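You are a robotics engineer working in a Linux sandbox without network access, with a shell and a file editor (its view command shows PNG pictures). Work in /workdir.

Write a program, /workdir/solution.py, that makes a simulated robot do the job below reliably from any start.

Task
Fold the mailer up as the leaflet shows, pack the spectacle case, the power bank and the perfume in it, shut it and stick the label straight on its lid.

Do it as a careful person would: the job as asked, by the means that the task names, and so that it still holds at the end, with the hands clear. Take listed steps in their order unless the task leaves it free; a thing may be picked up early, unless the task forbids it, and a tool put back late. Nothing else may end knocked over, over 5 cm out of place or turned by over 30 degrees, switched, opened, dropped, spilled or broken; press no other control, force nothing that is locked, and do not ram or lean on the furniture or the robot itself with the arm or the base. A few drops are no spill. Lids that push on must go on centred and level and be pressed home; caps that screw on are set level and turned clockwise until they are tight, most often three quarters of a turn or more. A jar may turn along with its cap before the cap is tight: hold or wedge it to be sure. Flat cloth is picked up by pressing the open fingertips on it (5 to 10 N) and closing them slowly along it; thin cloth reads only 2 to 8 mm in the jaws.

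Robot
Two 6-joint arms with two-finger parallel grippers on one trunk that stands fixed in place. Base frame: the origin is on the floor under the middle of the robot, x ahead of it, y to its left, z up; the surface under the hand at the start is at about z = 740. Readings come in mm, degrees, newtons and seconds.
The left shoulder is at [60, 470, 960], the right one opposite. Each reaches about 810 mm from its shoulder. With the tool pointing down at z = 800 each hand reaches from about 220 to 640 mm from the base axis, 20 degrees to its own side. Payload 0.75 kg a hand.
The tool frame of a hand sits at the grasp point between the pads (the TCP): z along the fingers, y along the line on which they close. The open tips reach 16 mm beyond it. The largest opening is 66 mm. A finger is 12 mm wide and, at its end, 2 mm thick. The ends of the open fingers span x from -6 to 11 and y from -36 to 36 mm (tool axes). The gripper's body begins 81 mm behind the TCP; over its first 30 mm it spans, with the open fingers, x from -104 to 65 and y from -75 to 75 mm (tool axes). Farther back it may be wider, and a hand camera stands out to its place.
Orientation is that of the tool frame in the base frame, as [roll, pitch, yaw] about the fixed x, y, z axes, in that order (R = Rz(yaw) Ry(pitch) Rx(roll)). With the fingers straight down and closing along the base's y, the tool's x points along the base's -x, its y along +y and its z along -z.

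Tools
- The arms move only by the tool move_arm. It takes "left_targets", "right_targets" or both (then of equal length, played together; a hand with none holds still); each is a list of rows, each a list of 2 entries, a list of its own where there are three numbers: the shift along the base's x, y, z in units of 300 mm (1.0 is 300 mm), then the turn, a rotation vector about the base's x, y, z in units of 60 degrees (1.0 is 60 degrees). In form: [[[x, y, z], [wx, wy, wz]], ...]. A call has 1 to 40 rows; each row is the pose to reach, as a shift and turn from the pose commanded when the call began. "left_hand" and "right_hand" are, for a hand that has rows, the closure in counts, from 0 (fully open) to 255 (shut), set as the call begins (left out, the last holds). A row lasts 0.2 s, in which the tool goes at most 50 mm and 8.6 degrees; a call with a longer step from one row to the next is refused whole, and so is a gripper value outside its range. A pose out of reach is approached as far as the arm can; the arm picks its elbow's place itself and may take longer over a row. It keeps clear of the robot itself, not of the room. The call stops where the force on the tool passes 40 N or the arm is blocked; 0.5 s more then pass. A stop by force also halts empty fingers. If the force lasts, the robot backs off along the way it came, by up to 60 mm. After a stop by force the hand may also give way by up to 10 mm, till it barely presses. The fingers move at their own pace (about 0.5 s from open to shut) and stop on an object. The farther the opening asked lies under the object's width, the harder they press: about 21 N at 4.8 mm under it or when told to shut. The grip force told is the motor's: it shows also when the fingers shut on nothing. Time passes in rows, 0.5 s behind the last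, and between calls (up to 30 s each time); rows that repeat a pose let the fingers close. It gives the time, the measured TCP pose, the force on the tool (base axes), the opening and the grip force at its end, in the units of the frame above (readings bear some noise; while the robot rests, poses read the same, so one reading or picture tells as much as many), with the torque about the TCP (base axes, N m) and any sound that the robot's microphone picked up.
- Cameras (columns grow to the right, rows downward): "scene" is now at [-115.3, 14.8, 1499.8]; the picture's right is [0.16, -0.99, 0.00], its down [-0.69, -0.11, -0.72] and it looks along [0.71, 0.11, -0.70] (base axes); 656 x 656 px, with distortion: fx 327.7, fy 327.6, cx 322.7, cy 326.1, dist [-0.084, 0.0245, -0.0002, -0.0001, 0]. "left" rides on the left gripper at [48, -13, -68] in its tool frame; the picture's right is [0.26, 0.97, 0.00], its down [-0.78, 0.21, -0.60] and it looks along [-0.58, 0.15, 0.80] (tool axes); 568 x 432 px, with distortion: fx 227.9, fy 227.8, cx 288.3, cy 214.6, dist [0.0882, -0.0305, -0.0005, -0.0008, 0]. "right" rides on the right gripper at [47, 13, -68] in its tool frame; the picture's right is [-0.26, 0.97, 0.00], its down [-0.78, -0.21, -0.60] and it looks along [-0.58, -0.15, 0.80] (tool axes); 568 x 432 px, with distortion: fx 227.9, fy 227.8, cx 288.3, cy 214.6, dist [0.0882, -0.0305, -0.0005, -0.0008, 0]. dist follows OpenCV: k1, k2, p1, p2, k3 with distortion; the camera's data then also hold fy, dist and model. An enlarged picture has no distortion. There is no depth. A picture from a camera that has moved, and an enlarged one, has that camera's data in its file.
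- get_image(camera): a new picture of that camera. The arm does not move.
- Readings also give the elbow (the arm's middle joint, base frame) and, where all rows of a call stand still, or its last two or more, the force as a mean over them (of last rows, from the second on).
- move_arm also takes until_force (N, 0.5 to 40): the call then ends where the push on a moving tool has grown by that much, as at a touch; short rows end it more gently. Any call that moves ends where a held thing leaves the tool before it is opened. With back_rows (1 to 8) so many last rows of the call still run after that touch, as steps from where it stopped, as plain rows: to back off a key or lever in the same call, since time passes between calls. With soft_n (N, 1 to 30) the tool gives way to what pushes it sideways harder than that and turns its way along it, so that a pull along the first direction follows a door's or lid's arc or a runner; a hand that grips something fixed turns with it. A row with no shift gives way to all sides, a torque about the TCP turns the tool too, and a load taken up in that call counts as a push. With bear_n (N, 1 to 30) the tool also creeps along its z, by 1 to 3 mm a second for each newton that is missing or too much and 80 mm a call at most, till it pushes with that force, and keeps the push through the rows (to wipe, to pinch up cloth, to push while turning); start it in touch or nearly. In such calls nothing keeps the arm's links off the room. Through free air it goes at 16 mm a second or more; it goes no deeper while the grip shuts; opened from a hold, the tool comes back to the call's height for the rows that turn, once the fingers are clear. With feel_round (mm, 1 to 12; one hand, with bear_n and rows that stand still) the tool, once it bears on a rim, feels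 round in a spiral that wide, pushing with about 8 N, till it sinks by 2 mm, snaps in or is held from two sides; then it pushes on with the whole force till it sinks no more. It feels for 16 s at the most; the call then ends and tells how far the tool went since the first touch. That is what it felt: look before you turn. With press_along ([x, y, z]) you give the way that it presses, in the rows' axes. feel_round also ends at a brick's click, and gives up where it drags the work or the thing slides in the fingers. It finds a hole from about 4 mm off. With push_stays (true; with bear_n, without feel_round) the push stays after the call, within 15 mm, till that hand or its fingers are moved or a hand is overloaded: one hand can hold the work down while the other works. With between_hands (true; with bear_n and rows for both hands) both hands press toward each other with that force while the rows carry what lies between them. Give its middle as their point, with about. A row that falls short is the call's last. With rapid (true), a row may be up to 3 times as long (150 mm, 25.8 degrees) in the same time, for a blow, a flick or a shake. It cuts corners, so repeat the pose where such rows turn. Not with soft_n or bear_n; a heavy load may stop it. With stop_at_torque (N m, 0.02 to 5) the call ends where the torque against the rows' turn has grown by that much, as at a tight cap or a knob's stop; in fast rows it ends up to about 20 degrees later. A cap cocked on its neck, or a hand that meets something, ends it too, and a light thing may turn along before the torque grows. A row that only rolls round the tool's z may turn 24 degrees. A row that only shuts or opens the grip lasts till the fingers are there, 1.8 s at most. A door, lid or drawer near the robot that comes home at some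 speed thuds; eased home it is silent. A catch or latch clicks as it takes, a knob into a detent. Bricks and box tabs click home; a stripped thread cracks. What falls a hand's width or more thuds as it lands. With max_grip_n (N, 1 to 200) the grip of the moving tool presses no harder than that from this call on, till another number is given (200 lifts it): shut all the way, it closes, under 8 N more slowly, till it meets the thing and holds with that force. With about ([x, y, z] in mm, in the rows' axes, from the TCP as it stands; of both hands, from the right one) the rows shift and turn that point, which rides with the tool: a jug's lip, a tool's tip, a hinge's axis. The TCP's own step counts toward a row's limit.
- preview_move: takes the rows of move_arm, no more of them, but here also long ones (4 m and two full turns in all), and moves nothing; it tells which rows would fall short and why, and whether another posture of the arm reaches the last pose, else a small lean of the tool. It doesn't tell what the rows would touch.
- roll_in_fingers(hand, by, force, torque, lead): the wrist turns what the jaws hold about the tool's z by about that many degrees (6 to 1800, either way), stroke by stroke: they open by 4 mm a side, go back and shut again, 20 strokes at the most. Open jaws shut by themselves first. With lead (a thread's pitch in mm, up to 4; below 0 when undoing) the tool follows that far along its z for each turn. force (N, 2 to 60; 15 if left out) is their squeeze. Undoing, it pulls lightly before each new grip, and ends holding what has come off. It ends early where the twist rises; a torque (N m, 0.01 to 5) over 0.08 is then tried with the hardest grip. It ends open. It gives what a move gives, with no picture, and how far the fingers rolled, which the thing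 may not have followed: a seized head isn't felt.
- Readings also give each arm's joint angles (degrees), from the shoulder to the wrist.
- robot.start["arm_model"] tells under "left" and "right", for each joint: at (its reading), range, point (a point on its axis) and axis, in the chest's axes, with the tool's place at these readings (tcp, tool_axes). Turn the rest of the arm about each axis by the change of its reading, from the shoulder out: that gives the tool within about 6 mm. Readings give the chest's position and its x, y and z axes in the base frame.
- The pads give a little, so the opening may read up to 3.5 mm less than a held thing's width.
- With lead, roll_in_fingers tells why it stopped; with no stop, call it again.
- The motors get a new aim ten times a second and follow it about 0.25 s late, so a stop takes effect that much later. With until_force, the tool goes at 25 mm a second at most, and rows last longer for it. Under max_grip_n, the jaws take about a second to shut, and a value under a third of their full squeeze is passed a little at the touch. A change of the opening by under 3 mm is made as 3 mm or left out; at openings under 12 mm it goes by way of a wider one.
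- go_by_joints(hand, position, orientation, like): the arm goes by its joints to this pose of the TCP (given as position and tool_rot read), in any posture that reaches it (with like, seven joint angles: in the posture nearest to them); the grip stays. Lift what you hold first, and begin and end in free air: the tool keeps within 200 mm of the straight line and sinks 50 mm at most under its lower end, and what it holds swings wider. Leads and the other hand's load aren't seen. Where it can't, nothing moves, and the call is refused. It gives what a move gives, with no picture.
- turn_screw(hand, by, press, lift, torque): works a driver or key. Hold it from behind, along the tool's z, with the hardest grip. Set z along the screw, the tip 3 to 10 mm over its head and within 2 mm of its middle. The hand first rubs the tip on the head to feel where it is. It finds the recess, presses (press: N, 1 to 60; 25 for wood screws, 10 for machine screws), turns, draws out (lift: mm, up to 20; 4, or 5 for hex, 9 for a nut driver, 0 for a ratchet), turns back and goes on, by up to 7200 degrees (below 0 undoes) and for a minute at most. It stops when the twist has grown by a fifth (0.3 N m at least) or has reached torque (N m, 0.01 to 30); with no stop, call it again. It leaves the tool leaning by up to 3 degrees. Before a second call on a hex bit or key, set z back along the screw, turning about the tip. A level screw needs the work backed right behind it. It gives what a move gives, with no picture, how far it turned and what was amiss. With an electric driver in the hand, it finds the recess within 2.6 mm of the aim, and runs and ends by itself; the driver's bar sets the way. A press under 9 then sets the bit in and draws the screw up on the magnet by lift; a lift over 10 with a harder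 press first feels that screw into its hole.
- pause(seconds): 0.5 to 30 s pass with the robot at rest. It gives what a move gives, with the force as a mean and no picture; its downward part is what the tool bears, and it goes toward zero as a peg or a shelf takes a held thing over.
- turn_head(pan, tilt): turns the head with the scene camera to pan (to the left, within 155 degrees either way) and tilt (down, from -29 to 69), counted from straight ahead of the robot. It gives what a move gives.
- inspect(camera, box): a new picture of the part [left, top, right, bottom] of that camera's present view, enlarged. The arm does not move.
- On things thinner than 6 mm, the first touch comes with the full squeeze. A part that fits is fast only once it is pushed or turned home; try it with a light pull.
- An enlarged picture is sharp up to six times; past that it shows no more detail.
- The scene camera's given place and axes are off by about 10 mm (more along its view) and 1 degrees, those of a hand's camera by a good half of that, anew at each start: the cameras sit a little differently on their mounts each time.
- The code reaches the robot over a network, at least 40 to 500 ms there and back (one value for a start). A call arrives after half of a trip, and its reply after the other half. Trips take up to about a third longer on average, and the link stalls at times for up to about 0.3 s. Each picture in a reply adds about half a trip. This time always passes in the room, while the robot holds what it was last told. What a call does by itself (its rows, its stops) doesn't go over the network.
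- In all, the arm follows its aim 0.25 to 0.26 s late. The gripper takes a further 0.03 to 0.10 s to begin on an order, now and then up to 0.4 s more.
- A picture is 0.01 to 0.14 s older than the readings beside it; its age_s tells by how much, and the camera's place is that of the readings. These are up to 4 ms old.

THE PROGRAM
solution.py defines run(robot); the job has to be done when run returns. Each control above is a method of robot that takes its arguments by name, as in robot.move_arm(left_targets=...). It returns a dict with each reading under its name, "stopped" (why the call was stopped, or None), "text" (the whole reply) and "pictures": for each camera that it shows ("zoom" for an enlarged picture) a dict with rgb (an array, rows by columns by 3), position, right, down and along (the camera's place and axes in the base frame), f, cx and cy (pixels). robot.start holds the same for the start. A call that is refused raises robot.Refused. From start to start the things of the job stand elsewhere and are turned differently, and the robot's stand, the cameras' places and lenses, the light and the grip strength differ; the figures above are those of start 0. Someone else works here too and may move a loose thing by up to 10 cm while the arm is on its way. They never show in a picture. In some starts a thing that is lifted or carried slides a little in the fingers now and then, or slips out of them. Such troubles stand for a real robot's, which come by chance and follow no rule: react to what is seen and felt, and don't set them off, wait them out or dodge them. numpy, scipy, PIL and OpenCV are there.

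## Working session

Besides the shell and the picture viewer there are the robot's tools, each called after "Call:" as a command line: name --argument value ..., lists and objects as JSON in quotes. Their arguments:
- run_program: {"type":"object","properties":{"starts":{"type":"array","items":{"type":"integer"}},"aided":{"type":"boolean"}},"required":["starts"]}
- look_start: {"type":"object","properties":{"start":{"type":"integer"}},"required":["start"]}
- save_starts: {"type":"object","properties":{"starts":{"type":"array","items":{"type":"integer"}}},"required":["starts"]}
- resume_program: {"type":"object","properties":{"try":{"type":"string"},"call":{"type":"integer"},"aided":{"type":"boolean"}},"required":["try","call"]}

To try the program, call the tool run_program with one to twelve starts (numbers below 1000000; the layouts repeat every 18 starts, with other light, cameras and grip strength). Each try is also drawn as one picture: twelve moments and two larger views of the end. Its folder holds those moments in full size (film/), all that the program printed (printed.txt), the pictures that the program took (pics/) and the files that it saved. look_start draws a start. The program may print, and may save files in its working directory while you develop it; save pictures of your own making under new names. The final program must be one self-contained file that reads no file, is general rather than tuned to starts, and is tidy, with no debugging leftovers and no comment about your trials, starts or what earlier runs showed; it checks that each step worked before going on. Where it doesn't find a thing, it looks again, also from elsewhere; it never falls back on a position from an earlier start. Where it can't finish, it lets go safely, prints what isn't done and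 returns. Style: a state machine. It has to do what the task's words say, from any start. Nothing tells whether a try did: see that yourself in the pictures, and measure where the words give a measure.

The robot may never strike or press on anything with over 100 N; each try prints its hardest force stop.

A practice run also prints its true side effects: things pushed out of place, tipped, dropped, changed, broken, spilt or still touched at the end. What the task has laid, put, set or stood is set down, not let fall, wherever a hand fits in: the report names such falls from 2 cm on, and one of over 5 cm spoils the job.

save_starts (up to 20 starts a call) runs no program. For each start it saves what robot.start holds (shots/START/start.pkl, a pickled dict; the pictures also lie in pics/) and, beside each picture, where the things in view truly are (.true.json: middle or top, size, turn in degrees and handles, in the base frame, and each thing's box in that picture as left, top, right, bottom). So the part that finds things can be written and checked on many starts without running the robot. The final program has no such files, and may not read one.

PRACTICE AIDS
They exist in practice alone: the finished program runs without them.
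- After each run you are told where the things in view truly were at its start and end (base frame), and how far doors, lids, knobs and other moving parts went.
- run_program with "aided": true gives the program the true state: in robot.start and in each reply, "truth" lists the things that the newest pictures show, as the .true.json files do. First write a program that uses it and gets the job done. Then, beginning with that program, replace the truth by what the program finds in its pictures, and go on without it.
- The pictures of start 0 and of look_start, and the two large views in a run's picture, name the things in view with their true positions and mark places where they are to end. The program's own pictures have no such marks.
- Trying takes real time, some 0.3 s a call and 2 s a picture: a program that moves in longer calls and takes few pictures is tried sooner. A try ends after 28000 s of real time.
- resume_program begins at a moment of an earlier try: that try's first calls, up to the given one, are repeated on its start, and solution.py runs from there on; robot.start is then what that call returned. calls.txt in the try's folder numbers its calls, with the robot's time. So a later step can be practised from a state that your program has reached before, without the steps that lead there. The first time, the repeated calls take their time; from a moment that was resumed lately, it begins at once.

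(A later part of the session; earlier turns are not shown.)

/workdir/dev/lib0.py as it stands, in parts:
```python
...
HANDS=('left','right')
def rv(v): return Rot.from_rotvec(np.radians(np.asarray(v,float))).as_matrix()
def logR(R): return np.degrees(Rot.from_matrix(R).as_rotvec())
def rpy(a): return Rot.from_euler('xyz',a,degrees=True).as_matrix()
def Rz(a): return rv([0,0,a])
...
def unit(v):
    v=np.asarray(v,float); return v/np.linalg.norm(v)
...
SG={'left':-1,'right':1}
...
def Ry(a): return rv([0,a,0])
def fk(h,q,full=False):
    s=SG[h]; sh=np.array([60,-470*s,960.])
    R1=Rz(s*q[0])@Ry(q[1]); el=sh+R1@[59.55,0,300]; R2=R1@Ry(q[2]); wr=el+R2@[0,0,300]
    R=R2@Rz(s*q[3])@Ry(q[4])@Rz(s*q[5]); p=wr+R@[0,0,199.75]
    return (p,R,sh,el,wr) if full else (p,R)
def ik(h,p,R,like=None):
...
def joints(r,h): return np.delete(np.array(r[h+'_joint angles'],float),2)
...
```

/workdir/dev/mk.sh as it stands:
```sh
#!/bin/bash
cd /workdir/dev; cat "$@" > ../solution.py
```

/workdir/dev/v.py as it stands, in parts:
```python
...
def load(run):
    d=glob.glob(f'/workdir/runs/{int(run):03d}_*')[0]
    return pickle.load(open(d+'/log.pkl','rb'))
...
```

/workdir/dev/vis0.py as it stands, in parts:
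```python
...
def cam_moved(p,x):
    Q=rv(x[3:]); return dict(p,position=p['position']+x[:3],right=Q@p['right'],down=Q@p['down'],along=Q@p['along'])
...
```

View /workdir/pics/v.png

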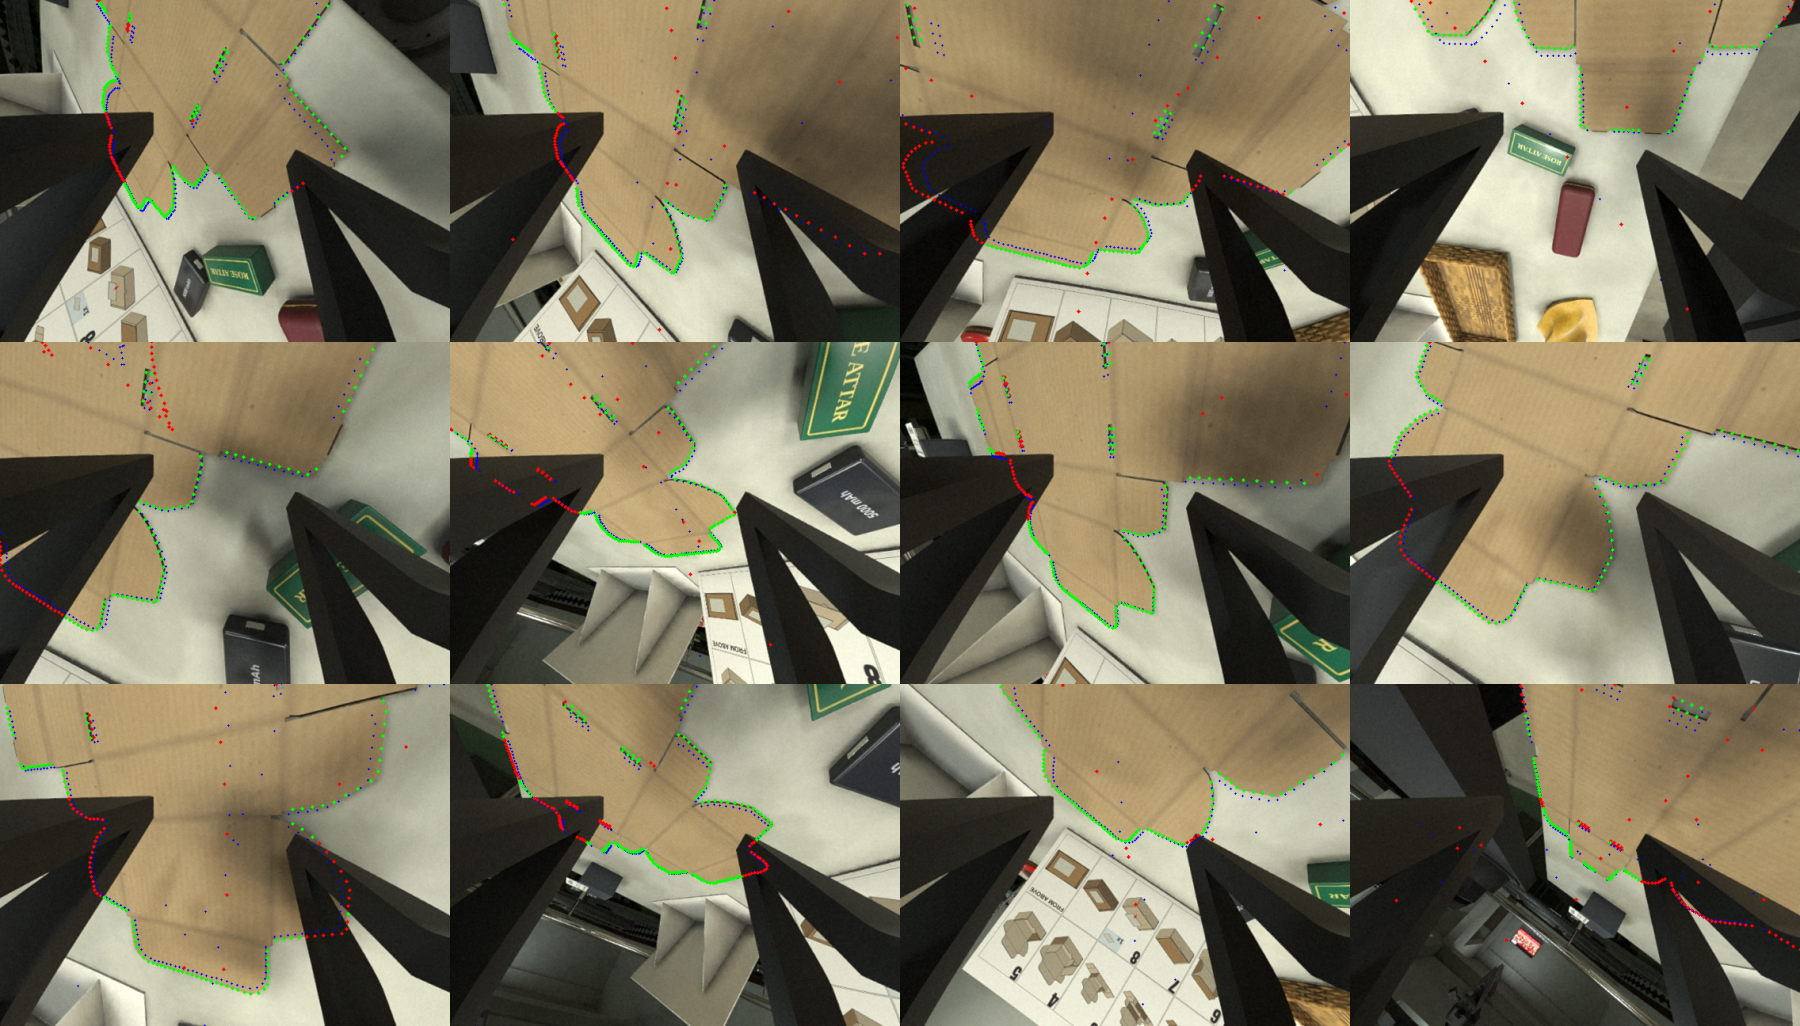

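```bash
cd /workdir; cat > dev/t7.py <<'EOF'
exec(open('lib0.py').read()); exec(open('vis0.py').read())
np.set_printoptions(precision=2,suppress=True,linewidth=200)
out=pickle.load(open('cal.pkl','rb'))
def grav(h,q):
    """gravity torque at each joint per unit: returns 6 (N m), rough masses"""
    p,R,sh,el,wr=fk(h,q,True); s=SG[h]
    R1=Rz(s*q[0]); ax=[np.array([0,0,s]),R1[:,1],R1[:,1],s*unit(wr-el),(R1@Ry(q[1]+q[2])@Rz(s*q[3]))[:,1],s*R[:,2]]
    org=[sh,sh,el,wr,wr,wr]
    ms=[(0.8,sh+(el-sh)*0.7,1),(0.75,el+(wr-el)*0.55,2),(0.75,wr+R@[-8,0,95],5)]
    return np.array([sum(m*9.81*np.cross((c-org[i])/1000,[0,0,-1])@ax[i] for m,c,k in ms if k>=i) for i in range(6)])
for d,recs in out.items():
  for h in HANDS:
    R=[r for r in recs if r['cam']==h]
    D=[]
    for r in R:
        l=r['last']; p=np.array(l[h+'_position']); Rt=rpy(l[h+'_tool_rot']); q=ik(h,p,Rt,joints(l,h))
        c=cam_moved(r['p'],r['x']); Rc=np.c_[c['right'],c['down'],c['along']]; Rn=np.c_[r['p']['right'],r['p']['down'],r['p']['along']]
        qc=ik(h,*r['cmd'][h],q)
        D.append(dict(q=q,pc=c['position'],Rc=Rc,mp=Rt.T@(r['p']['position']-p),mR=Rt.T@Rn,sd=r['sd'],g=grav(h,q),e=qc-q,x=r['x']))
    for i,a in enumerate(D):
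        a['dq']=np.sign(a['q']-D[i-1]['q']) if i else np.zeros(6)
    mp=np.mean([a['mp'] for a in D],0); mR=D[0]['mR']
    def model(x,a,mode):
        q=a['q']+x[:6]
        if mode>=1: q=q+x[12:18]*a['g']
        if mode>=2: q=q+x[18:24]*np.tanh(a['g']/0.05)
        if mode>=3: q=q+x[24:30]*a['dq']
        p,Rt=fk(h,q); return p+Rt@(mp+x[6:9]),Rt@rv(x[9:12])@mR,p,Rt
    def res(x,mode,w=True):
        o=[]
        for a in D:
            pc,Rc,p,Rt=model(x,a,mode); e=np.r_[a['pc']-pc,logR(a['Rc']@Rc.T)]
            o.append(e/np.hypot(a['sd'],[.7,.7,.7,.15,.15,.15]) if w else e)
        return np.r_[np.ravel(o),x/np.array([3]*6+[5]*3+[.6]*3+[3]*6+[1]*12)] if w else np.array(o)
    print(d,h,'raw mean',np.mean([a['x'] for a in D],0),'sd',np.std([a['x'] for a in D],0),'fit sd',np.median([a['sd'] for a in D],0))
    for mode in (0,1,2,3):
        x=least_squares(res,np.zeros(30),args=(mode,),loss='soft_l1').x
        print('  ',mode,'res',np.median(np.abs(res(x,mode,False)),0)*1.48,*( [] if mode not in(0,3) else ['\n       dq',x[:6],'mount',x[6:12]]),*( [] if mode<3 else ['\n       comp',x[12:18],'gsign',x[18:24],'dir',x[24:]]))
EOF
cd dev; python3 t7.py
```

```text
009_start8 left raw mean [ 4.6   0.58 -6.48 -0.13  0.4   0.35] sd [2.82 5.47 2.93 0.45 0.37 0.32] fit sd [0.32 0.32 0.33 0.08 0.07 0.05]
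   0 res [1.14 1.47 1.82 0.42 0.33 0.18] 
       dq [-0.39 -0.16  0.27  0.36  0.33 -0.93] mount [-6.54  1.93  7.74 -0.09  0.32  0.03]
   1 res [0.85 1.69 2.3  0.33 0.29 0.21]
   2 res [0.81 1.68 2.32 0.37 0.32 0.17]
   3 res [0.84 1.41 2.44 0.27 0.23 0.14] 
       dq [-0.36  0.36 -0.65  0.29  0.32 -0.92] mount [-6.1   1.97  7.77 -0.06  0.43  0.03] 
       comp [ 0.   -0.09  0.33 -0.22  1.    0.42] gsign [ 0.    0.04 -0.07  0.03  0.03  0.52] dir [-0.02  0.02 -0.02  0.13  0.09 -0.03]
009_start8 right raw mean [-7.63  8.   -7.61 -0.51 -3.07  1.38] sd [2.72 1.55 2.62 0.84 0.78 0.67] fit sd [0.29 0.37 0.33 0.09 0.06 0.05]
   0 res [1.48 1.97 1.72 0.43 0.35 0.19] 
       dq [ 1.72 -0.1  -0.18 -3.32 -1.2   0.95] mount [ 2.23 -0.81  7.09 -0.5  -0.75  0.05]
   1 res [1.39 1.94 1.1  0.34 0.28 0.22]
   2 res [1.52 1.79 1.09 0.39 0.27 0.2 ]
   3 res [1.47 1.34 1.2  0.37 0.31 0.2 ] 
       dq [ 1.73  0.96 -0.17 -3.32 -1.21  1.11] mount [ 2.61 -0.64  5.64 -0.51 -0.82  0.06] 
       comp [ 0.   -0.12 -0.05  0.71 -0.08 -0.26] gsign [-0.    0.1  -0.02 -0.08 -0.07 -0.53] dir [-0.03  0.01  0.09  0.08  0.08 -0.09]
009_start14 left raw mean [ -2.31  -5.63 -12.41   2.56  -3.63  -0.81] sd [7.32 9.46 6.07 1.99 1.57 0.91] fit sd [0.31 0.29 0.31 0.09 0.08 0.05]
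   0 res [1.65 1.38 1.64 0.65 0.23 0.18] 
       dq [ 3.03 -0.91  1.08 -5.51 -2.9   4.27] mount [-12.42   9.6    9.09  -0.02  -0.33  -0.14]
   1 res [1.5  1.68 1.59 0.65 0.27 0.13]
   2 res [1.5  1.48 1.63 0.57 0.28 0.12]
   3 res [1.34 1.66 1.51 0.58 0.29 0.11] 
       dq [ 3.02 -1.51  0.77 -5.66 -2.76  4.37] mount [-11.76   9.56  10.49   0.09  -0.22  -0.14] 
       comp [0.   0.08 0.08 0.07 1.17 0.09] gsign [-0.   -0.15  0.08 -0.03  0.17  0.08] dir [-0.04  0.06 -0.03  0.03 -0.01 -0.04]
009_start14 right raw mean [-2.55 10.32  7.41  0.74  0.91 -2.18] sd [6.07 3.55 2.15 1.05 0.56 0.41] fit sd [0.39 0.39 0.32 0.09 0.09 0.05]
   0 res [0.97 1.14 1.04 0.29 0.27 0.15] 
       dq [ 0.29 -0.86  0.51  0.03 -0.37  2.76] mount [ 2.64 10.25  0.87 -0.25  0.88  0.04]
   1 res [0.92 0.9  1.01 0.26 0.32 0.16]
   2 res [0.88 1.01 0.97 0.31 0.33 0.18]
   3 res [0.81 0.84 1.01 0.29 0.24 0.16] 
       dq [ 0.33 -0.46 -0.41  0.09 -0.49  2.83] mount [ 2.42 10.21  0.48 -0.18  0.89  0.04] 
       comp [ 0.   -0.05  0.35  0.85  0.15 -0.05] gsign [-0.   -0.05 -0.05 -0.17 -0.12 -0.22] dir [ 0.01  0.02 -0.    0.06 -0.07  0.06]
```

```bash
cd /workdir; cat > dev/t8.py <<'EOF'
src=open('t7.py').read(); exec(src[:src.index('for d,recs')])
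names={'off':(0,6,3),'mt':(6,9,6),'mr':(9,12,.6),'comp':(12,18,2),'gs':(18,24,.5),'dir':(24,30,.5),'base':(30,33,3),'btilt':(33,35,1),'len':(35,38,3),'err':(38,44,1),'sin':(44,50,2),'cos':(50,56,2),'bend':(56,60,1)}
def fk2(h,q,x):
    s=SG[h]; sh=np.array([60,-470*s,960.])+x[30:33]
    R1=rv([x[33],x[34],0])@Rz(s*q[0])@rv([x[56],0,0])@Ry(q[1]); el=sh+R1@[59.55,0,300+x[35]]; R2=R1@rv([x[57],0,x[58]])@Ry(q[2]); wr=el+R2@[0,x[37],300+x[36]]
    R=R2@Rz(s*q[3])@Ry(q[4])@rv([x[59],0,0])@Rz(s*q[5]); return wr+R@[0,0,199.75],R
DD={}
for d,recs in out.items():
  for h in HANDS:
    D=[]
    for r in [r for r in recs if r['cam']==h]:
        l=r['last']; p=np.array(l[h+'_position']); Rt=rpy(l[h+'_tool_rot']); q=ik(h,p,Rt,joints(l,h))
        c=cam_moved(r['p'],r['x']); Rc=np.c_[c['right'],c['down'],c['along']]; Rn=np.c_[r['p']['right'],r['p']['down'],r['p']['along']]
        D.append(dict(q=q,pc=c['position'],Rc=Rc,mp=Rt.T@(r['p']['position']-p),mR=Rt.T@Rn,sd=r['sd'],g=grav(h,q),e=ik(h,*r['cmd'][h],q)-q,age=r['p']['age_s']))
    for i,a in enumerate(D): a['dq']=np.sign(a['q']-D[i-1]['q']) if i else np.zeros(6)
    DD[d,h]=D
for use in (['base','btilt'],['len'],['bend'],['err'],['dir'],['sin','cos'],['comp'],['gs'],['base','btilt','len','bend','comp']):
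  tot=[]; xs=[]
  for (d,h),D in DD.items():
    idx=np.concatenate([np.arange(*names[n][:2]) for n in ['off','mt','mr']+use]); pr=np.concatenate([[names[n][2]]*(names[n][1]-names[n][0]) for n in ['off','mt','mr']+use])
    mp=np.mean([a['mp'] for a in D],0); mR=D[0]['mR']
    def res(y,w=True):
        x=np.zeros(60); x[idx]=y; o=[]
        for a in D:
            q=a['q']+x[:6]+x[12:18]*a['g']+x[18:24]*np.tanh(a['g']/0.05)+x[24:30]*a['dq']+x[38:44]*a['e']+x[44:50]*np.sin(np.radians(a['q']))+x[50:56]*np.cos(np.radians(a['q']))
            p,Rt=fk2(h,q,x); pc,Rc=p+Rt@(mp+x[6:9]),Rt@rv(x[9:12])@mR; e=np.r_[a['pc']-pc,logR(a['Rc']@Rc.T)]
            o.append(e/np.hypot(a['sd'],[.5,.5,.5,.12,.12,.12]) if w else e)
        return np.r_[np.ravel(o),y/pr] if w else np.array(o)
    y=least_squares(res,np.zeros(len(idx)),loss='soft_l1',max_nfev=15).x
    tot.append(res(y,False)); xs.append(y[12:])
  print(use,np.median(np.abs(np.vstack(tot)),0)*1.48)
  if len(use)<=2:
    for y in xs: print('      ',y)
EOF
cd dev; time python3 t8.py
```

```text
['base', 'btilt'] [0.89 1.13 1.12 0.28 0.24 0.18]
       [ 5.06 -0.54  1.51  0.56 -0.66]
       [-5.18  4.92 -2.56 -0.74 -0.63]
       [-8.83 -4.78  1.14  0.62 -0.31]
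       [-4.07  1.99  1.38 -0.31  0.23]
['len'] [1.21 1.27 1.45 0.29 0.26 0.17]
       [ 2.35 -0.18 -1.9 ]
       [-3.98  1.48 12.06]
       [ -3.59  -2.5  -12.37]
       [-1.37 -1.88  4.62]
['bend'] [1.19 1.29 1.46 0.3  0.26 0.18]
       [ 0.61  0.04  0.28 -0.08]
       [-1.49  0.52 -0.08  0.1 ]
       [ 1.52 -0.79  0.47  0.06]
       [-0.56  0.39  0.09  0.38]
['err'] [1.46 1.88 1.34 0.31 0.27 0.24]
       [-0.08  0.03  0.11 -0.05 -0.09 -0.05]
       [ 0.42 -0.06 -0.14  0.04 -0.32  0.23]
       [ 0.98 -0.04 -0.14  0.25  0.08  0.56]
       [ 0.27  0.02 -0.03  0.16 -0.16  0.18]
['dir'] [1.3  1.72 1.68 0.4  0.27 0.18]
       [-0.   -0.07  0.04  0.15  0.04  0.02]
       [-0.03 -0.04  0.07 -0.04  0.04 -0.07]
       [-0.04  0.14 -0.03 -0.02 -0.07 -0.05]
       [ 0.    0.03 -0.    0.07 -0.05  0.07]
['sin', 'cos'] [1.13 1.71 1.53 0.36 0.27 0.15]
       [ 0.09 -0.36  0.61  0.17  1.41 -0.04  0.69  1.24  0.22 -0.6   0.6   0.01]
       [ 2.83  0.11 -1.16  0.18 -1.13  0.07  2.63  1.06 -0.25  1.42 -1.17  0.07]
       [ 1.03  0.11  0.13 -0.3  -1.    0.12  0.95  0.25  0.43 -0.85 -0.14  0.02]
       [-1.41 -1.26 -0.06  0.25 -0.06 -0.04 -0.66 -1.    0.6   0.29  0.78 -0.13]
['comp'] [1.81 2.15 1.7  0.39 0.26 0.19]
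       [ 0.   -0.06  0.26 -0.79  0.98  3.35]
       [-0.   -0.14 -0.06  0.4  -0.65 -0.5 ]
       [ 0.   -0.01  0.28  0.2   0.5  -0.01]
       [ 0.   -0.04  0.21 -0.57 -0.42  0.06]
['gs'] [1.21 1.56 1.66 0.39 0.26 0.16]
       [-0.   -0.01  0.01 -0.13  0.23  0.43]
       [-0.   -0.   -0.   -0.11 -0.1  -0.56]
       [-0.   -0.01  0.01 -0.08  0.25  0.05]
       [-0.   -0.02  0.01 -0.07 -0.02 -0.25]
['base', 'btilt', 'len', 'bend', 'comp'] [0.82 0.95 1.1  0.29 0.26 0.18]
real	0m36.013s
user	0m35.730s
sys	0m0.089s
```

```bash
cd /workdir
cat > dev/core.py <<'EOF'
"""Folds the mailer, packs it, shuts it and labels it."""
import cv2
import numpy as np
from scipy.ndimage import map_coordinates
from scipy.optimize import least_squares
from scipy.spatial.transform import Rotation

HANDS = ("left", "right")
SIDE = {"left": 1, "right": -1}
OTHER = {"left": "right", "right": "left"}
TABLE = 740.0
UP = np.array([0.0, 0.0, 1.0])
DOWN = np.diag([-1.0, 1.0, -1.0])
OPEN, SHUT = 0, 255


class Trouble(Exception):
    """A step did not work."""


# ---------------------------------------------------------------- geometry

def vec(*values):
    return np.array(values, float)


def unit(v):
    v = np.asarray(v, float)
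    return v / np.linalg.norm(v)


def rot(v):
    """Rotation matrix of a rotation vector in degrees."""
    return cv2.Rodrigues(np.radians(np.asarray(v, float)))[0]


def rotvec(R):
    return np.degrees(Rotation.from_matrix(R).as_rotvec())


def Rx(a):
    c, s = np.cos(np.radians(a)), np.sin(np.radians(a))
    return np.array([[1, 0, 0], [0, c, -s], [0, s, c]])


def Ry(a):
    c, s = np.cos(np.radians(a)), np.sin(np.radians(a))
    return np.array([[c, 0, s], [0, 1, 0], [-s, 0, c]])


def Rz(a):
    c, s = np.cos(np.radians(a)), np.sin(np.radians(a))
    return np.array([[c, -s, 0], [s, c, 0], [0, 0, 1]])


def wrap(a, period=360.0):
    return (a + period / 2) % period - period / 2


def leaning(heading, lean, roll=0.0):
    """Tool axes with the fingers leaning from straight down toward a heading; at roll 0 the jaws are level."""
    return Rz(heading) @ Ry(-lean) @ DOWN @ Rz(roll)


def axes(along, closing):
    """Tool axes from the way that the fingers point and the way of the tool's y."""
    z = unit(along)
    y = unit(closing - z * (closing @ z))
    return np.column_stack([np.cross(y, z), y, z])


# ---------------------------------------------------------------- arms

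UPPER_ARM, FOREARM, HAND_LENGTH = vec(59.55, 0, 300), 300.0, 199.75
JOINT_RANGE = np.array([[-175, 175], [-104, 70], [2, 178], [-175, 175], [-105, 126], [-175, 175]], float)
JOINT_LAG = vec(0.1, 0.65, 0.45, 0.3, 0.25, 0.2)
TIP = vec(0, 0, 16)


def shoulder(hand):
    return vec(60, 470 * SIDE[hand], 960)


def links(hand, q):
    """Elbow, wrist, TCP and tool axes of the ideal arm."""
    s = -SIDE[hand]
    upper = Rz(s * q[0]) @ Ry(q[1])
    fore = upper @ Ry(q[2])
    tool = fore @ Rz(s * q[3]) @ Ry(q[4]) @ Rz(s * q[5])
    elbow = shoulder(hand) + upper @ UPPER_ARM
    wrist = elbow + fore[:, 2] * FOREARM
    return elbow, wrist, wrist + tool[:, 2] * HAND_LENGTH, tool


def solve_joints(hand, p, R, like=None):
    """Joint angles of the ideal arm for a TCP pose, or None where it is too far."""
    s = -SIDE[hand]
    w = p - R[:, 2] * HAND_LENGTH - shoulder(hand)
    out, far, upper = np.hypot(w[0], w[1]), np.linalg.norm(w), np.linalg.norm(UPPER_ARM)
    if not 60 < far < upper + FOREARM:
        return None
    lift = np.arctan2(out, w[2]) - np.arccos((upper ** 2 + far ** 2 - FOREARM ** 2) / (2 * upper * far))
    fore = np.degrees(np.arctan2(out - upper * np.sin(lift), w[2] - upper * np.cos(lift)))
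    turn = np.degrees(np.arctan2(w[1], w[0]))
    pitch = np.degrees(lift - np.arctan2(UPPER_ARM[0], UPPER_ARM[2]))
    M = (Rz(turn) @ Ry(fore)).T @ R
    a, b, c = np.degrees([np.arctan2(M[1, 2], M[0, 2]), np.arccos(np.clip(M[2, 2], -1, 1)),
                          np.arctan2(M[2, 1], -M[2, 0])])
    both = [wrap(vec(s * turn, pitch, fore - pitch, s * (a + flip), b * (1 - flip / 90), s * (c + flip)))
            for flip in (0, 180)]
    return both[0] if like is None else min(both, key=lambda q: np.abs(q - like).sum())


class Arm:
    """One arm's readings, its commanded pose and the errors that lie between its readings and the truth."""

    def __init__(self, hand):
        self.hand = hand
        self.errors = np.zeros(17)      # joint zeros (6), shoulder shift (3) and tilt (2), camera shift (3) and turn (3)
        self.way = np.zeros(6)          # the way that each joint went last, -1 to 1
        self.trim = np.zeros(3)
        self.closure = OPEN
        self.read = self.q = self.force = self.gap = self.commanded = self.aim = self.aim_q = None

    def take(self, reply):
        R = Rotation.from_euler("xyz", reply[self.hand + "_tool_rot"], degrees=True).as_matrix()
        self.read = np.array(reply[self.hand + "_position"], float), R
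        told = np.delete(np.array(reply[self.hand + "_joint angles"], float), 2)
        exact = solve_joints(self.hand, *self.read, like=told)
        self.q = exact if exact is not None and np.abs(exact - told).max() < 0.4 else told
        self.force = np.array(reply[self.hand + "_force"], float)
        self.gap = reply[self.hand + "_finger_gap"]

    def pose(self, q=None, errors=None):
        """The true TCP pose at these readings."""
        e = self.errors if errors is None else errors
        p, R = links(self.hand, (self.q if q is None else q) + e[:6])[2:]
        tilt, root = rot([e[9], e[10], 0]), shoulder(self.hand)
        return root + e[6:9] + tilt @ (p - root), tilt @ R

    def point(self, offset=TIP):
        p, R = self.pose()
        return p + R @ offset

    def readings_for(self, p, R, like=None):
        """The joint readings at which the TCP truly has this pose, or None."""
        e, root = self.errors, shoulder(self.hand)
        tilt = rot([e[9], e[10], 0])
        q = solve_joints(self.hand, root + tilt.T @ (p - e[6:9] - root), tilt.T @ R, like)
        return None if q is None else q - e[:6]

    def room(self, p, R):
        """How many degrees the joints keep from their ends and from a straight wrist or elbow."""
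        q = self.readings_for(p, R)
        if q is None:
            return -99.0
        return min((q - JOINT_RANGE[:, 0]).min(), (JOINT_RANGE[:, 1] - q).min(), q[4] - 8, q[2] - 18)


def pose_at(point, R, offset=TIP):
    """The TCP pose that puts a point of the tool at a place."""
    return np.asarray(point, float) - R @ offset, R


class Rig:
    """The robot, moved in true poses."""

    def __init__(self, robot):
        self.robot = robot
        self.arms = {hand: Arm(hand) for hand in HANDS}
        self.reply = self.take(robot.start)

    def take(self, reply):
        for arm in self.arms.values():
            arm.take(reply)
        self.reply = reply
        return reply

    def jump(self, hand, pose):
        """Goes to a pose through free air by the joints, after which the commanded pose is known."""
        arm = self.arms[hand]
        q = arm.readings_for(*pose)
        p, R = links(hand, q)[2:]
        angles = Rotation.from_matrix(R).as_euler("xyz", degrees=True)
        self.take(self.robot.go_by_joints(hand=hand, position=p.tolist(), orientation=angles.tolist(),
                                          like=np.insert(q, 2, 0).tolist()))
        arm.commanded, arm.aim, arm.aim_q, arm.trim = (p, R), pose, q, np.zeros(3)

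    def rows_for(self, paths, step, turn, pivot):
        """Cuts the paths into rows of equal number: for each hand the aim, its readings, the way and the command."""
        rows = {hand: [] for hand in paths}
        state = {hand: (self.arms[hand].aim, self.arms[hand].aim_q, self.arms[hand].way) for hand in paths}
        for k in range(max(len(path) for path in paths.values())):
            goals = {hand: path[min(k, len(path) - 1)] for hand, path in paths.items()}
            count = 1
            for hand, (p, R) in goals.items():
                p0, R0 = state[hand][0]
                count = max(count, np.linalg.norm(p - p0) / step, np.linalg.norm(rotvec(R @ R0.T)) / turn)
            count = int(np.ceil(count))
            for hand, (p, R) in goals.items():
                arm, ((p0, R0), q, way) = self.arms[hand], state[hand]
                w = rotvec(R @ R0.T)
                for t in np.arange(1, count + 1) / count:
                    Rt = rot(w * t) @ R0
                    aim = pose_at((p0 + R0 @ pivot) * (1 - t) + (p + R @ pivot) * t, Rt, pivot)
                    q_next = arm.readings_for(aim[0] + arm.trim, Rt, q)
                    if q_next is None:
                        raise Trouble(f"the {hand} hand does not reach")
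                    way, q = np.clip(way + (q_next - q) / 0.25, -1, 1), q_next
                    rows[hand].append((aim, q, way, links(hand, q + way * JOINT_LAG)[2:]))
                state[hand] = aim, q, way
        return rows

    def move(self, paths, step=30.0, turn=6.0, rest=0, grip=None, pivot=TIP, **options):
        """Moves hands along lists of true poses. Gives why it was stopped, or None."""
        rows = self.rows_for(paths, step, turn, pivot)
        for hand in rows:
            rows[hand] += rows[hand][-1:] * rest
        for hand, closure in (grip or {}).items():
            self.arms[hand].closure = int(closure)
        while any(rows.values()):
            count = min(len(next(iter(rows.values()))), 40 if turn <= 4 else 24)
            call = dict(options)
            for hand in rows:
                p0, R0 = self.arms[hand].commanded
                call[hand + "_targets"] = [[((p - p0) / 300).tolist(), (rotvec(R @ R0.T) / 60).tolist()]
                                           for *_, (p, R) in rows[hand][:count]]
                call[hand + "_hand"] = self.arms[hand].closure
            stopped = self.take(self.robot.move_arm(**call))["stopped"]
            for hand in rows:
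                arm, done = self.arms[hand], rows[hand][:count]
                if stopped:
                    self.halted(arm, done, "row's line" in stopped)
                else:
                    arm.aim, arm.aim_q, arm.way, arm.commanded = done[-1]
                rows[hand] = rows[hand][count:]
            if stopped:
                return stopped
        return None

    @staticmethod
    def halted(arm, rows, on_line):
        """Takes over the commanded pose that a stopped call has left."""
        commanded = arm.read
        if on_line:
            line = [arm.commanded] + [row[3] for row in rows]
            spots = [(a[0] + (b[0] - a[0]) * t, b[1]) for a, b in zip(line, line[1:]) for t in np.linspace(0, 1, 11)]
            commanded = min(spots, key=lambda spot: np.linalg.norm(spot[0] - arm.read[0]))
        arm.commanded, arm.way, arm.trim = commanded, np.zeros(6), np.zeros(3)
        arm.aim_q = solve_joints(arm.hand, *commanded, like=arm.q)
        if arm.aim_q is None:
            arm.aim_q = arm.q
        arm.aim = arm.pose(arm.aim_q)

    def go(self, hand, *poses, **options):
        grip = options.pop("grip", None)
        return self.move({hand: list(poses)}, grip=None if grip is None else {hand: grip}, **options)

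    def shift(self, hand, by, **options):
        p, R = self.arms[hand].aim
        return self.go(hand, (p + by, R), **options)

    def grip(self, hand, closure, rest=3, **options):
        return self.go(hand, self.arms[hand].aim, grip=closure, rest=rest, **options)

    def miss(self, hand, offset=TIP):
        """By how much a point of the tool falls short of its aim."""
        arm = self.arms[hand]
        return arm.aim[0] + arm.aim[1] @ offset - arm.point(offset)

    def settle(self, hand, offset=TIP, within=0.8, tries=3):
        """Trims the command in free air till the point is at its aim."""
        arm = self.arms[hand]
        for _ in range(tries):
            miss = self.miss(hand, offset)
            if np.linalg.norm(miss) < within:
                break
            arm.trim = np.clip(arm.trim + 0.6 * miss, -6, 6)
            self.go(hand, arm.aim, rest=1)

    def touch(self, hand, by, force=4.0):
        """Goes on slowly till the tool meets something. Gives whether it did."""
        return self.shift(hand, by, step=3, until_force=force) is not None
EOF
cat > dev/dbg.py <<'EOF'


# ---- development only
import pickle
np.set_printoptions(precision=1,suppress=True,linewidth=200)
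_out=open('out.txt','w'); LOG=[]; TRUTH={}
def say(*a): print(*a,file=_out,flush=True)
def note(r,t=None):
    for x in (r.get('truth') or []): TRUTH[x['name']]=dict(x,t=t)
def project0(p,X):
    X=np.asarray(X,float)-p['position']; z=X@p['along']; x=X@p['right']/z; y=X@p['down']/z
    d=p.get('dist')
    if d is not None:
        r2=x*x+y*y; k=1+d[0]*r2+d[1]*r2*r2
        x,y=x*k,y*k
    return np.stack([p['cx']+p['f']*x,p['cy']+p.get('fy',p['f'])*y],-1)
def snap(rig,cam,name=None,at=None,half=120):
    box=None
    if at is not None:
        p=rig.scene0; u=project0(p,at); h=half*p['f']/((np.asarray(at)-p['position'])@p['along'])
        box=[int(max(0,u[0]-h)),int(max(0,u[1]-h)),int(min(656,u[0]+h)),int(min(656,u[1]+h))]
    r=rig.robot.get_image(camera=cam) if box is None else rig.robot.inspect(camera=cam,box=box)
    note(r,rig.reply['t']); p=r['pictures'][cam if box is None else 'zoom']
    if cam=='scene' and box is None: rig.scene0=p
    LOG.append(dict(name=name,cam=cam,pic=p,truth=dict(TRUTH),q={h:a.q for h,a in rig.arms.items()},read={h:a.read for h,a in rig.arms.items()},gap={h:a.gap for h,a in rig.arms.items()},errors={h:a.errors.copy() for h,a in rig.arms.items()}))
    return p
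def save(): pickle.dump(LOG,open('log.pkl','wb'))
def angles(rig,only=None):
    ab=lambda n:''.join(w[0] for w in n.split()[1:])+('' if n!='mailer lid' else 'id')
    return ' '.join(f"{ab(n)}={t['now']:.0f}{'' if t['t']==rig.reply['t'] else '?'}" for n,t in sorted(TRUTH.items()) if 'now' in t and (ab(n) in only.split() if only else abs(t['now'])>0.6))
def true_mailer():
    m=TRUTH['mailer']; return vec(m['centre'][0],m['centre'][1],740.),m['yaw']+90
def guarded(f):
    def run(robot):
        note(robot.start,robot.start.get('t'))
        try: f(robot)
        except Exception:
            import traceback; say(traceback.format_exc()); print('EXC',traceback.format_exc()[-300:])
        save()
    return run
EOF
cat > dev/e5.py <<'EOF'
@guarded
def run(robot):
    rig=Rig(robot); c,a=true_mailer()
    M=lambda X,Y,Z: c+Rz(a)@vec(X,Y,Z); D=lambda X,Y,Z: Rz(a)@vec(X,Y,Z)
    rig.take(robot.turn_head(pan=5,tilt=56)); snap(rig,'scene')
    RL=leaning(a-90,30,-90); RR=leaning(a+90,40,90); off=vec(0,34,16)
    L=rig.arms['left']
    for h in HANDS:
        rig.jump(h,rig.arms[h].pose()); say(h,rig.reply['t'],rig.miss(h),rig.reply['text'][:60])
    rig.move({'left':[pose_at(M(0,243,120),RL,off)],'right':[pose_at(M(0,0,120),RR)]},grip={'right':255}); say(rig.miss('left'),rig.miss('right'))
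    rig.move({'left':[pose_at(M(0,243,25),RL,off)],'right':[pose_at(M(0,0,25),RR)]}); say(rig.miss('left'),rig.miss('right'))
    rig.settle('left',off); say(rig.miss('left',off))
    def st(tag):
        snap(rig,'scene',tag,M(0,150,40),150); say(rig.reply['t'],tag,Rz(-a)@(L.point(off)-c),Rz(-a)@rig.miss('left',off),Rz(-a)@L.force,angles(rig,'low lwt liw'),TRUTH['mailer']['centre'][:2])
    rig.touch('right',-40*UP); rig.shift('right',-9*UP); say(rig.arms['right'].force,rig.miss('right'))
    rig.touch('left',-40*UP); st('touch'); z0=L.point(off)[2]-740
    def go(Y,Z,R=RL,step=3):
        rig.go('left',pose_at(M(0,Y,Z+z0),R,off),step=step); st((Y,Z))
    go(230,-1);go(225,-1);go(220,-1);go(216,-1);go(215,3);go(214,7);go(213,12);go(211,20);go(240,20)
    go(240,-1);go(215,-1);go(212,10);go(200,30,step=6);go(180,50,step=6);go(160,70,step=6);go(150,90,step=6);go(230,90,step=20);go(260,20,step=20)
    RL=leaning(a-90,38,-90);off[1]=0
    rig.go('left',pose_at(M(0,240,10),RL),grip=255)
    for Y,Z in [(150,10),(125,25),(200,25),(105,45),(200,45),(80,45),(200,45),(100,45),(60,35),(100,60),(200,60)]: go(Y,Z,RL,8)
    for i in range(2):
        rig.take(robot.pause(seconds=15)); st('wait')
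EOF
dev/mk.sh core.py dbg.py e5.py; cat > dev/o.sh <<'EOF'
#!/bin/bash
# show out.txt of newest run(s)
n=$(ls /workdir/runs | tail -1 | cut -c1-3); for d in /workdir/runs/${1:-$n}_*; do echo "# $d"; cat $d/out.txt; done
EOF
chmod +x dev/o.sh
```

```text
(no output)
```

Call:
run_program --starts '[8]' --aided true

```text
start 8: the program ran to its end; ended at 136 s after 76 calls; force stops 2, the hardest at 46 N; side effects: lp box is still touched; picture: runs/010_start8/film.png
truly, at the start (base frame, mm): mailer middle [331.0, 29.0, 741.0], turned -85.0 degrees; spectacle case middle [365.0, 404.0, 753.0], turned -94.0 degrees; mailer inside top [335.0, 29.0, 743.0], turned -85.0 degrees; power bank middle [522.0, 293.0, 750.0], turned -154.0 degrees; perfume middle [411.0, 292.0, 753.0], turned -17.0 degrees; label middle [397.0, -391.0, 815.0], turned -86.0 degrees; mailer left inner wall middle [315.0, 227.0, 741.0], turned to 0.0 degrees (shut 90.0, open 0.0); mailer right front ear middle [251.0, -99.0, 741.0], turned to -0.0 degrees (shut 90.0, open 0.0); mailer right outer wall middle [341.0, -101.0, 741.0], turned to -0.0 degrees (shut 90.0, open 0.0); mailer left wall top middle [318.0, 193.0, 741.0], turned to 0.0 degrees (shut 90.0, open 0.0); mailer front wall middle [241.0, 21.0, 741.0], turned to 0.0 degrees (shut 90.0, open 0.0); mailer left back ear middle [410.0, 156.0, 741.0], turned to 0.0 degrees (shut 90.0, open 0.0); mailer right wall top middle [343.0, -136.0, 741.0], turned to 0.0 degrees (shut 90.0, open 0.0); mailer left lid wing middle [501.0, 153.0, 741.0], turned to 0.0 degrees (shut 90.0, open 0.0); mailer right inner wall middle [346.0, -170.0, 741.0], turned to 0.0 degrees (shut 90.0, open 0.0); mailer left outer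 wall middle [320.0, 158.0, 741.0], turned to -0.0 degrees (shut 90.0, open 0.0)
truly, at the end (base frame, mm): mailer middle [335.0, 20.0, 741.0], turned -84.0 degrees; spectacle case middle [365.0, 404.0, 753.0], turned -94.0 degrees; mailer inside top [339.0, 20.0, 743.0], turned -84.0 degrees; power bank middle [522.0, 293.0, 750.0], turned -154.0 degrees; perfume middle [411.0, 292.0, 753.0], turned -17.0 degrees; label middle [397.0, -391.0, 815.0], turned -86.0 degrees; mailer left inner wall middle [315.0, 218.0, 742.0], turned to -0.0 degrees (shut 90.0, open 0.0); mailer front wall middle [246.0, 10.0, 742.0], turned to 0.0 degrees (shut 90.0, open 0.0); mailer left wall top middle [318.0, 184.0, 742.0], turned to -0.0 degrees (shut 90.0, open 0.0); mailer back wall middle [426.0, 29.0, 741.0], turned to -0.0 degrees (shut 90.0, open 0.0); mailer left outer wall middle [322.0, 149.0, 742.0], turned to 0.0 degrees (shut 90.0, open 0.0); mailer right outer wall middle [349.0, -109.0, 741.0], turned to -0.0 degrees (shut 90.0, open 0.0); mailer left front ear middle [234.0, 131.0, 742.0], turned to -0.0 degrees (shut 90.0, open 0.0); mailer right front ear middle [259.0, -110.0, 742.0], turned to -0.0 degrees (shut 90.0, open 0.0); mailer left back ear middle [412.0, 150.0, 742.0], turned to 0.0 degrees (shut 90.0, open 0.0); mailer right wall top middle [353.0, -144.0, 741.0], turned to 0.0 degrees (shut 90.0, open 0.0)
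truly, parts that move: mailer left inner wall turns from 90 (shut) to 0 (open) degrees: 0 at the start, 0 to 0 on the way, -0 at the end; mailer right front ear turns from 90 (shut) to 0 (open) degrees: -0 at the start, -0 to -0 on the way, -0 at the end; mailer right outer wall turns from 90 (shut) to 0 (open) degrees: -0 at the start, -0 to -0 on the way, -0 at the end; mailer left wall top turns from 90 (shut) to 0 (open) degrees: 0 at the start, 0 to 0 on the way, -0 at the end; mailer front wall turns from 90 (shut) to 0 (open) degrees: 0 at the start, 0 to 0 on the way, 0 at the end; mailer left back ear turns from 90 (shut) to 0 (open) degrees: 0 at the start, 0 to 0 on the way, 0 at the end; mailer right wall top turns from 90 (shut) to 0 (open) degrees: 0 at the start, 0 to 0 on the way, 0 at the end; mailer left lid wing turns from 90 (shut) to 0 (open) degrees: 0 at the start, 0 to 0 on the way, 0 at the end
```

```bash
cd /workdir; dev/o.sh
```

```text
# /workdir/runs/010_start8
left 2.9 [-0.1  0.3  1.7] t: 2.9
left_position: [435.9, 389.9, 992.9]
left_tool_rot: [
right 4.0 [-0.2 -0.7  2.8] t: 4.0
left_position: [435.7, 389.9, 992.6]
left_tool_rot: [
[ 3.2 -3.   4.4] [ 2.7  4.3 12.1]
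[ 6.  -1.5  5. ] [ 4.4  6.3 12.6]
[-0.5  0.1  0.1]
[-3.2 -6.5 11.8] [ 2.5  1.1 -7.4]
18.0 touch [ -0.4 243.5  -0.3] [ 7.8 -2.9  0.3] [ 1.4 -2.5  3.1] liw=0 low=0 lwt=0 [334.0, 33.0]
20.4 (230, -1) [ -0.1 242.8  -0.2] [  0.1 -12.8  -1.1] [-0.6 10.2 19.8] liw=0 low=0 lwt=0 [334.0, 34.0]
22.2 (225, -1) [  0.2 242.2  -0.1] [ -0.2 -17.2  -1.2] [-7.2 20.1 24.7] liw=0 low=0 lwt=0 [334.0, 34.0]
24.1 (220, -1) [  1.3 239.3  -0.2] [ -1.3 -19.3  -1.1] [-8.7 20.6 26.1] liw=-0 low=0 lwt=0 [334.0, 34.0]
26.1 (216, -1) [  1.5 237.4   0. ] [0. 0. 0.] [-0.9 -1.8  0.5] liw=-0 low=0 lwt=-0 [334.0, 34.0]
29.1 (215, 3) [  1.6 217.2   1.2] [-1.6 -2.2  1.6] [-1.1  1.4  1.7] liw=0 low=0 lwt=0 [335.0, 20.0]
31.1 (214, 7) [  0.8 214.9   5.9] [-0.8 -0.9  0.8] [ 1.1 -1.8 -2.3] liw=0 low=0 lwt=0 [335.0, 20.0]
33.0 (213, 12) [  1.1 213.6  11. ] [-1.1 -0.6  0.7] [ 0.7 -0.2 -2.7] liw=0 low=0 lwt=0 [335.0, 20.0]
35.1 (211, 20) [  0.8 211.9  18.5] [-0.8 -0.9  1.2] [ 0.4 -0.3 -2.4] liw=0 low=0 lwt=0 [335.0, 20.0]
38.6 (240, 20) [ -1.4 239.9  19.4] [1.4 0.1 0.3] [ 3.1 -2.2 -1.7] liw=0 low=0 lwt=0 [335.0, 20.0]
41.4 (240, -1) [ -3.  242.2  -0.5] [ 3.  -2.2 -0.8] [-9.6  9.9 21.9] liw=0 low=0 lwt=0 [335.0, 20.0]
43.7 (215, -1) [ -2.7 241.7  -0.1] [0. 0. 0.] [-1.7  2.1  5.8] liw=0 low=0 lwt=0 [335.0, 20.0]
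47.3 (212, 10) [  1.3 212.9   8.5] [-1.3 -0.9  1.2] [ 1.3  0.6 -2.5] liw=0 low=0 lwt=0 [335.0, 20.0]
49.5 (200, 30) [ -0.7 200.5  28.1] [ 0.7 -0.5  1.6] [-0.1  0.2 -2.8] liw=0 low=0 lwt=0 [335.0, 20.0]
51.9 (180, 50) [  0.5 181.1  46.8] [-0.5 -1.1  2.9] [ 0.1  0.1 -3.1] liw=0 low=0 lwt=0 [335.0, 20.0]
54.3 (160, 70) [  0.6 160.9  66.4] [-0.6 -0.9  3.3] [ 0.9 -0.2 -2.4] liw=0 low=0 lwt=0 [335.0, 20.0]
56.6 (150, 90) [  1.9 151.9  85.7] [-1.9 -1.9  4. ] [ 0.3 -0.1 -2.8] liw=0 low=0 lwt=0 [335.0, 20.0]
58.9 (230, 90) [ -0.4 230.2  88.1] [ 0.4 -0.2  1.7] [ 2.6 -2.2 -2.1] liw=0 low=0 lwt=0 [335.0, 20.0]
61.1 (260, 20) [ -1.4 260.3  18. ] [ 1.4 -0.3  1.7] [0.3 0.4 1.3] liw=0 low=0 lwt=0 [335.0, 20.0]
66.3 (150, 10) [  0.5 150.4   7.6] [-0.5 -0.4  2.1] [-1.6  1.7  2. ] liw=0 low=0 lwt=0 [335.0, 20.0]
68.6 (125, 25) [  1.6 126.9  20.9] [-1.6 -1.9  3.8] [ 0.6  0.7 -3. ] liw=0 low=0 lwt=0 [335.0, 20.0]
72.1 (200, 25) [ -1.4 198.9  22.8] [1.4 1.1 2. ] [ 1.4 -0.7 -3.3] liw=0 low=0 lwt=-0 [335.0, 20.0]
76.3 (105, 45) [  0.7 106.4  40.4] [-0.7 -1.4  4.3] [-2.2  2.3  1.3] liw=-0 low=0 lwt=-0 [335.0, 20.0]
80.2 (200, 45) [ -2.3 199.   43.4] [2.3 1.  1.3] [ 1.2 -2.7 -3.4] liw=-0 low=0 lwt=-0 [335.0, 20.0]
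84.8 (80, 45) [ 0.5 81.3 40. ] [-0.5 -1.3  4.7] [-1.8  2.   1.5] liw=-0 low=0 lwt=-0 [335.0, 20.0]
89.5 (200, 45) [ -2.9 198.9  43.8] [2.9 1.1 1. ] [ 1.8 -2.  -3.3] liw=-0 low=0 lwt=-0 [335.0, 20.0]
93.5 (100, 45) [  1.3 101.6  40.5] [-1.3 -1.6  4.2] [-1.4  2.7  1.6] liw=-0 low=0 lwt=-0 [335.0, 20.0]
96.0 (60, 35) [ 0.4 62.1 29.9] [-0.4 -2.1  4.8] [-1.8  2.8  0.9] liw=-0 low=0 lwt=-0 [335.0, 20.0]
98.7 (100, 60) [ -1.3 102.3  54.9] [ 1.3 -2.3  4.8] [ 1.9 -2.1 -3.7] liw=-0 low=0 lwt=-0 [335.0, 20.0]
102.7 (200, 60) [ -1.4 200.7  58.3] [ 1.4 -0.7  1.4] [ 3.1 -1.6 -2.4] liw=-0 low=0 lwt=-0 [335.0, 20.0]
119.2 wait [ -2.5 201.3  59.3] [ 2.5 -1.3  0.5] [ 0.9 -2.  -1.4] liw=-0 low=0 lwt=-0 [335.0, 20.0]
135.6 wait [ -2.6 201.5  60.3] [ 2.6 -1.5 -0.6] [ 0.3 -0.6 -1.9] liw=-0 low=0 lwt=-0 [335.0, 20.0]
```

```bash
cd /workdir
cat > dev/e6.py <<'EOF'
@guarded
def run(robot):
    rig=Rig(robot); c,a=true_mailer(); REC=[]
    M=lambda X,Y,Z: c+Rz(a)@vec(X,Y,Z)
    rng=np.random.default_rng(2)
    def rec(h,kind):
        A=rig.arms[h]; REC.append(dict(h=h,kind=kind,cmd=A.commanded,q=A.q,way=A.way,F=A.force,M=vec(*rig.reply[h+'_moment']),read=A.read))
    park={h:(vec(300,400*SIDE[h],1030),DOWN) for h in HANDS}
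    for h in HANDS: rig.jump(h,park[h]); rec(h,'jump')
    for h in HANDS:
        s=SIDE[h]; n=0
        while n<24:
            R=leaning(-s*90+rng.uniform(-50,70)*s,rng.uniform(0,48),-s*rng.uniform(20,160)); P=pose_at(M(rng.uniform(-70,170),s*rng.uniform(-30,260),rng.uniform(60,200)),R)
            if rig.arms[h].room(*P)<15 or abs(rig.arms[h].readings_for(*P)[3])>110: continue
            rig.go(h,P,rest=1,grip=255); rec(h,'free'); n+=1
        rig.go(h,park[h])
    for h in HANDS:
        s=SIDE[h]
        for k,(X,Y,az,tl) in enumerate([(0,30,-90,35),(30,150,-90,30),(170,50,-60,35),(-40,80,-90,15)]):
            R=leaning(a+s*az,tl,-s*90)
            rig.go(h,pose_at(M(X,s*Y,70),R),pose_at(M(X,s*Y,25),R)); rig.touch(h,-50*UP); rec(h,f't{k}')
            A=rig.arms[h]; p0,R0=A.aim; u=unit(R[:,2]*[1,1,0]); w=np.cross(UP,u)
            for du,dw,dz in [(0,0,-8),(-6,0,-16),(4,0,-12),(-10,0,-16),(-3,6,-16),(-3,-6,-16),(0,0,-6)]:
                rig.go(h,(p0+du*u+dw*w+dz*UP,R0),rest=2); rec(h,f'c{k}')
            rig.go(h,pose_at(M(X,s*Y,70),R),rest=1); rec(h,f'f{k}')
        rig.go(h,park[h])
    pickle.dump(REC,open('rec.pkl','wb'))
EOF
dev/mk.sh core.py dbg.py e6.py
```

```text
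(no output)
```

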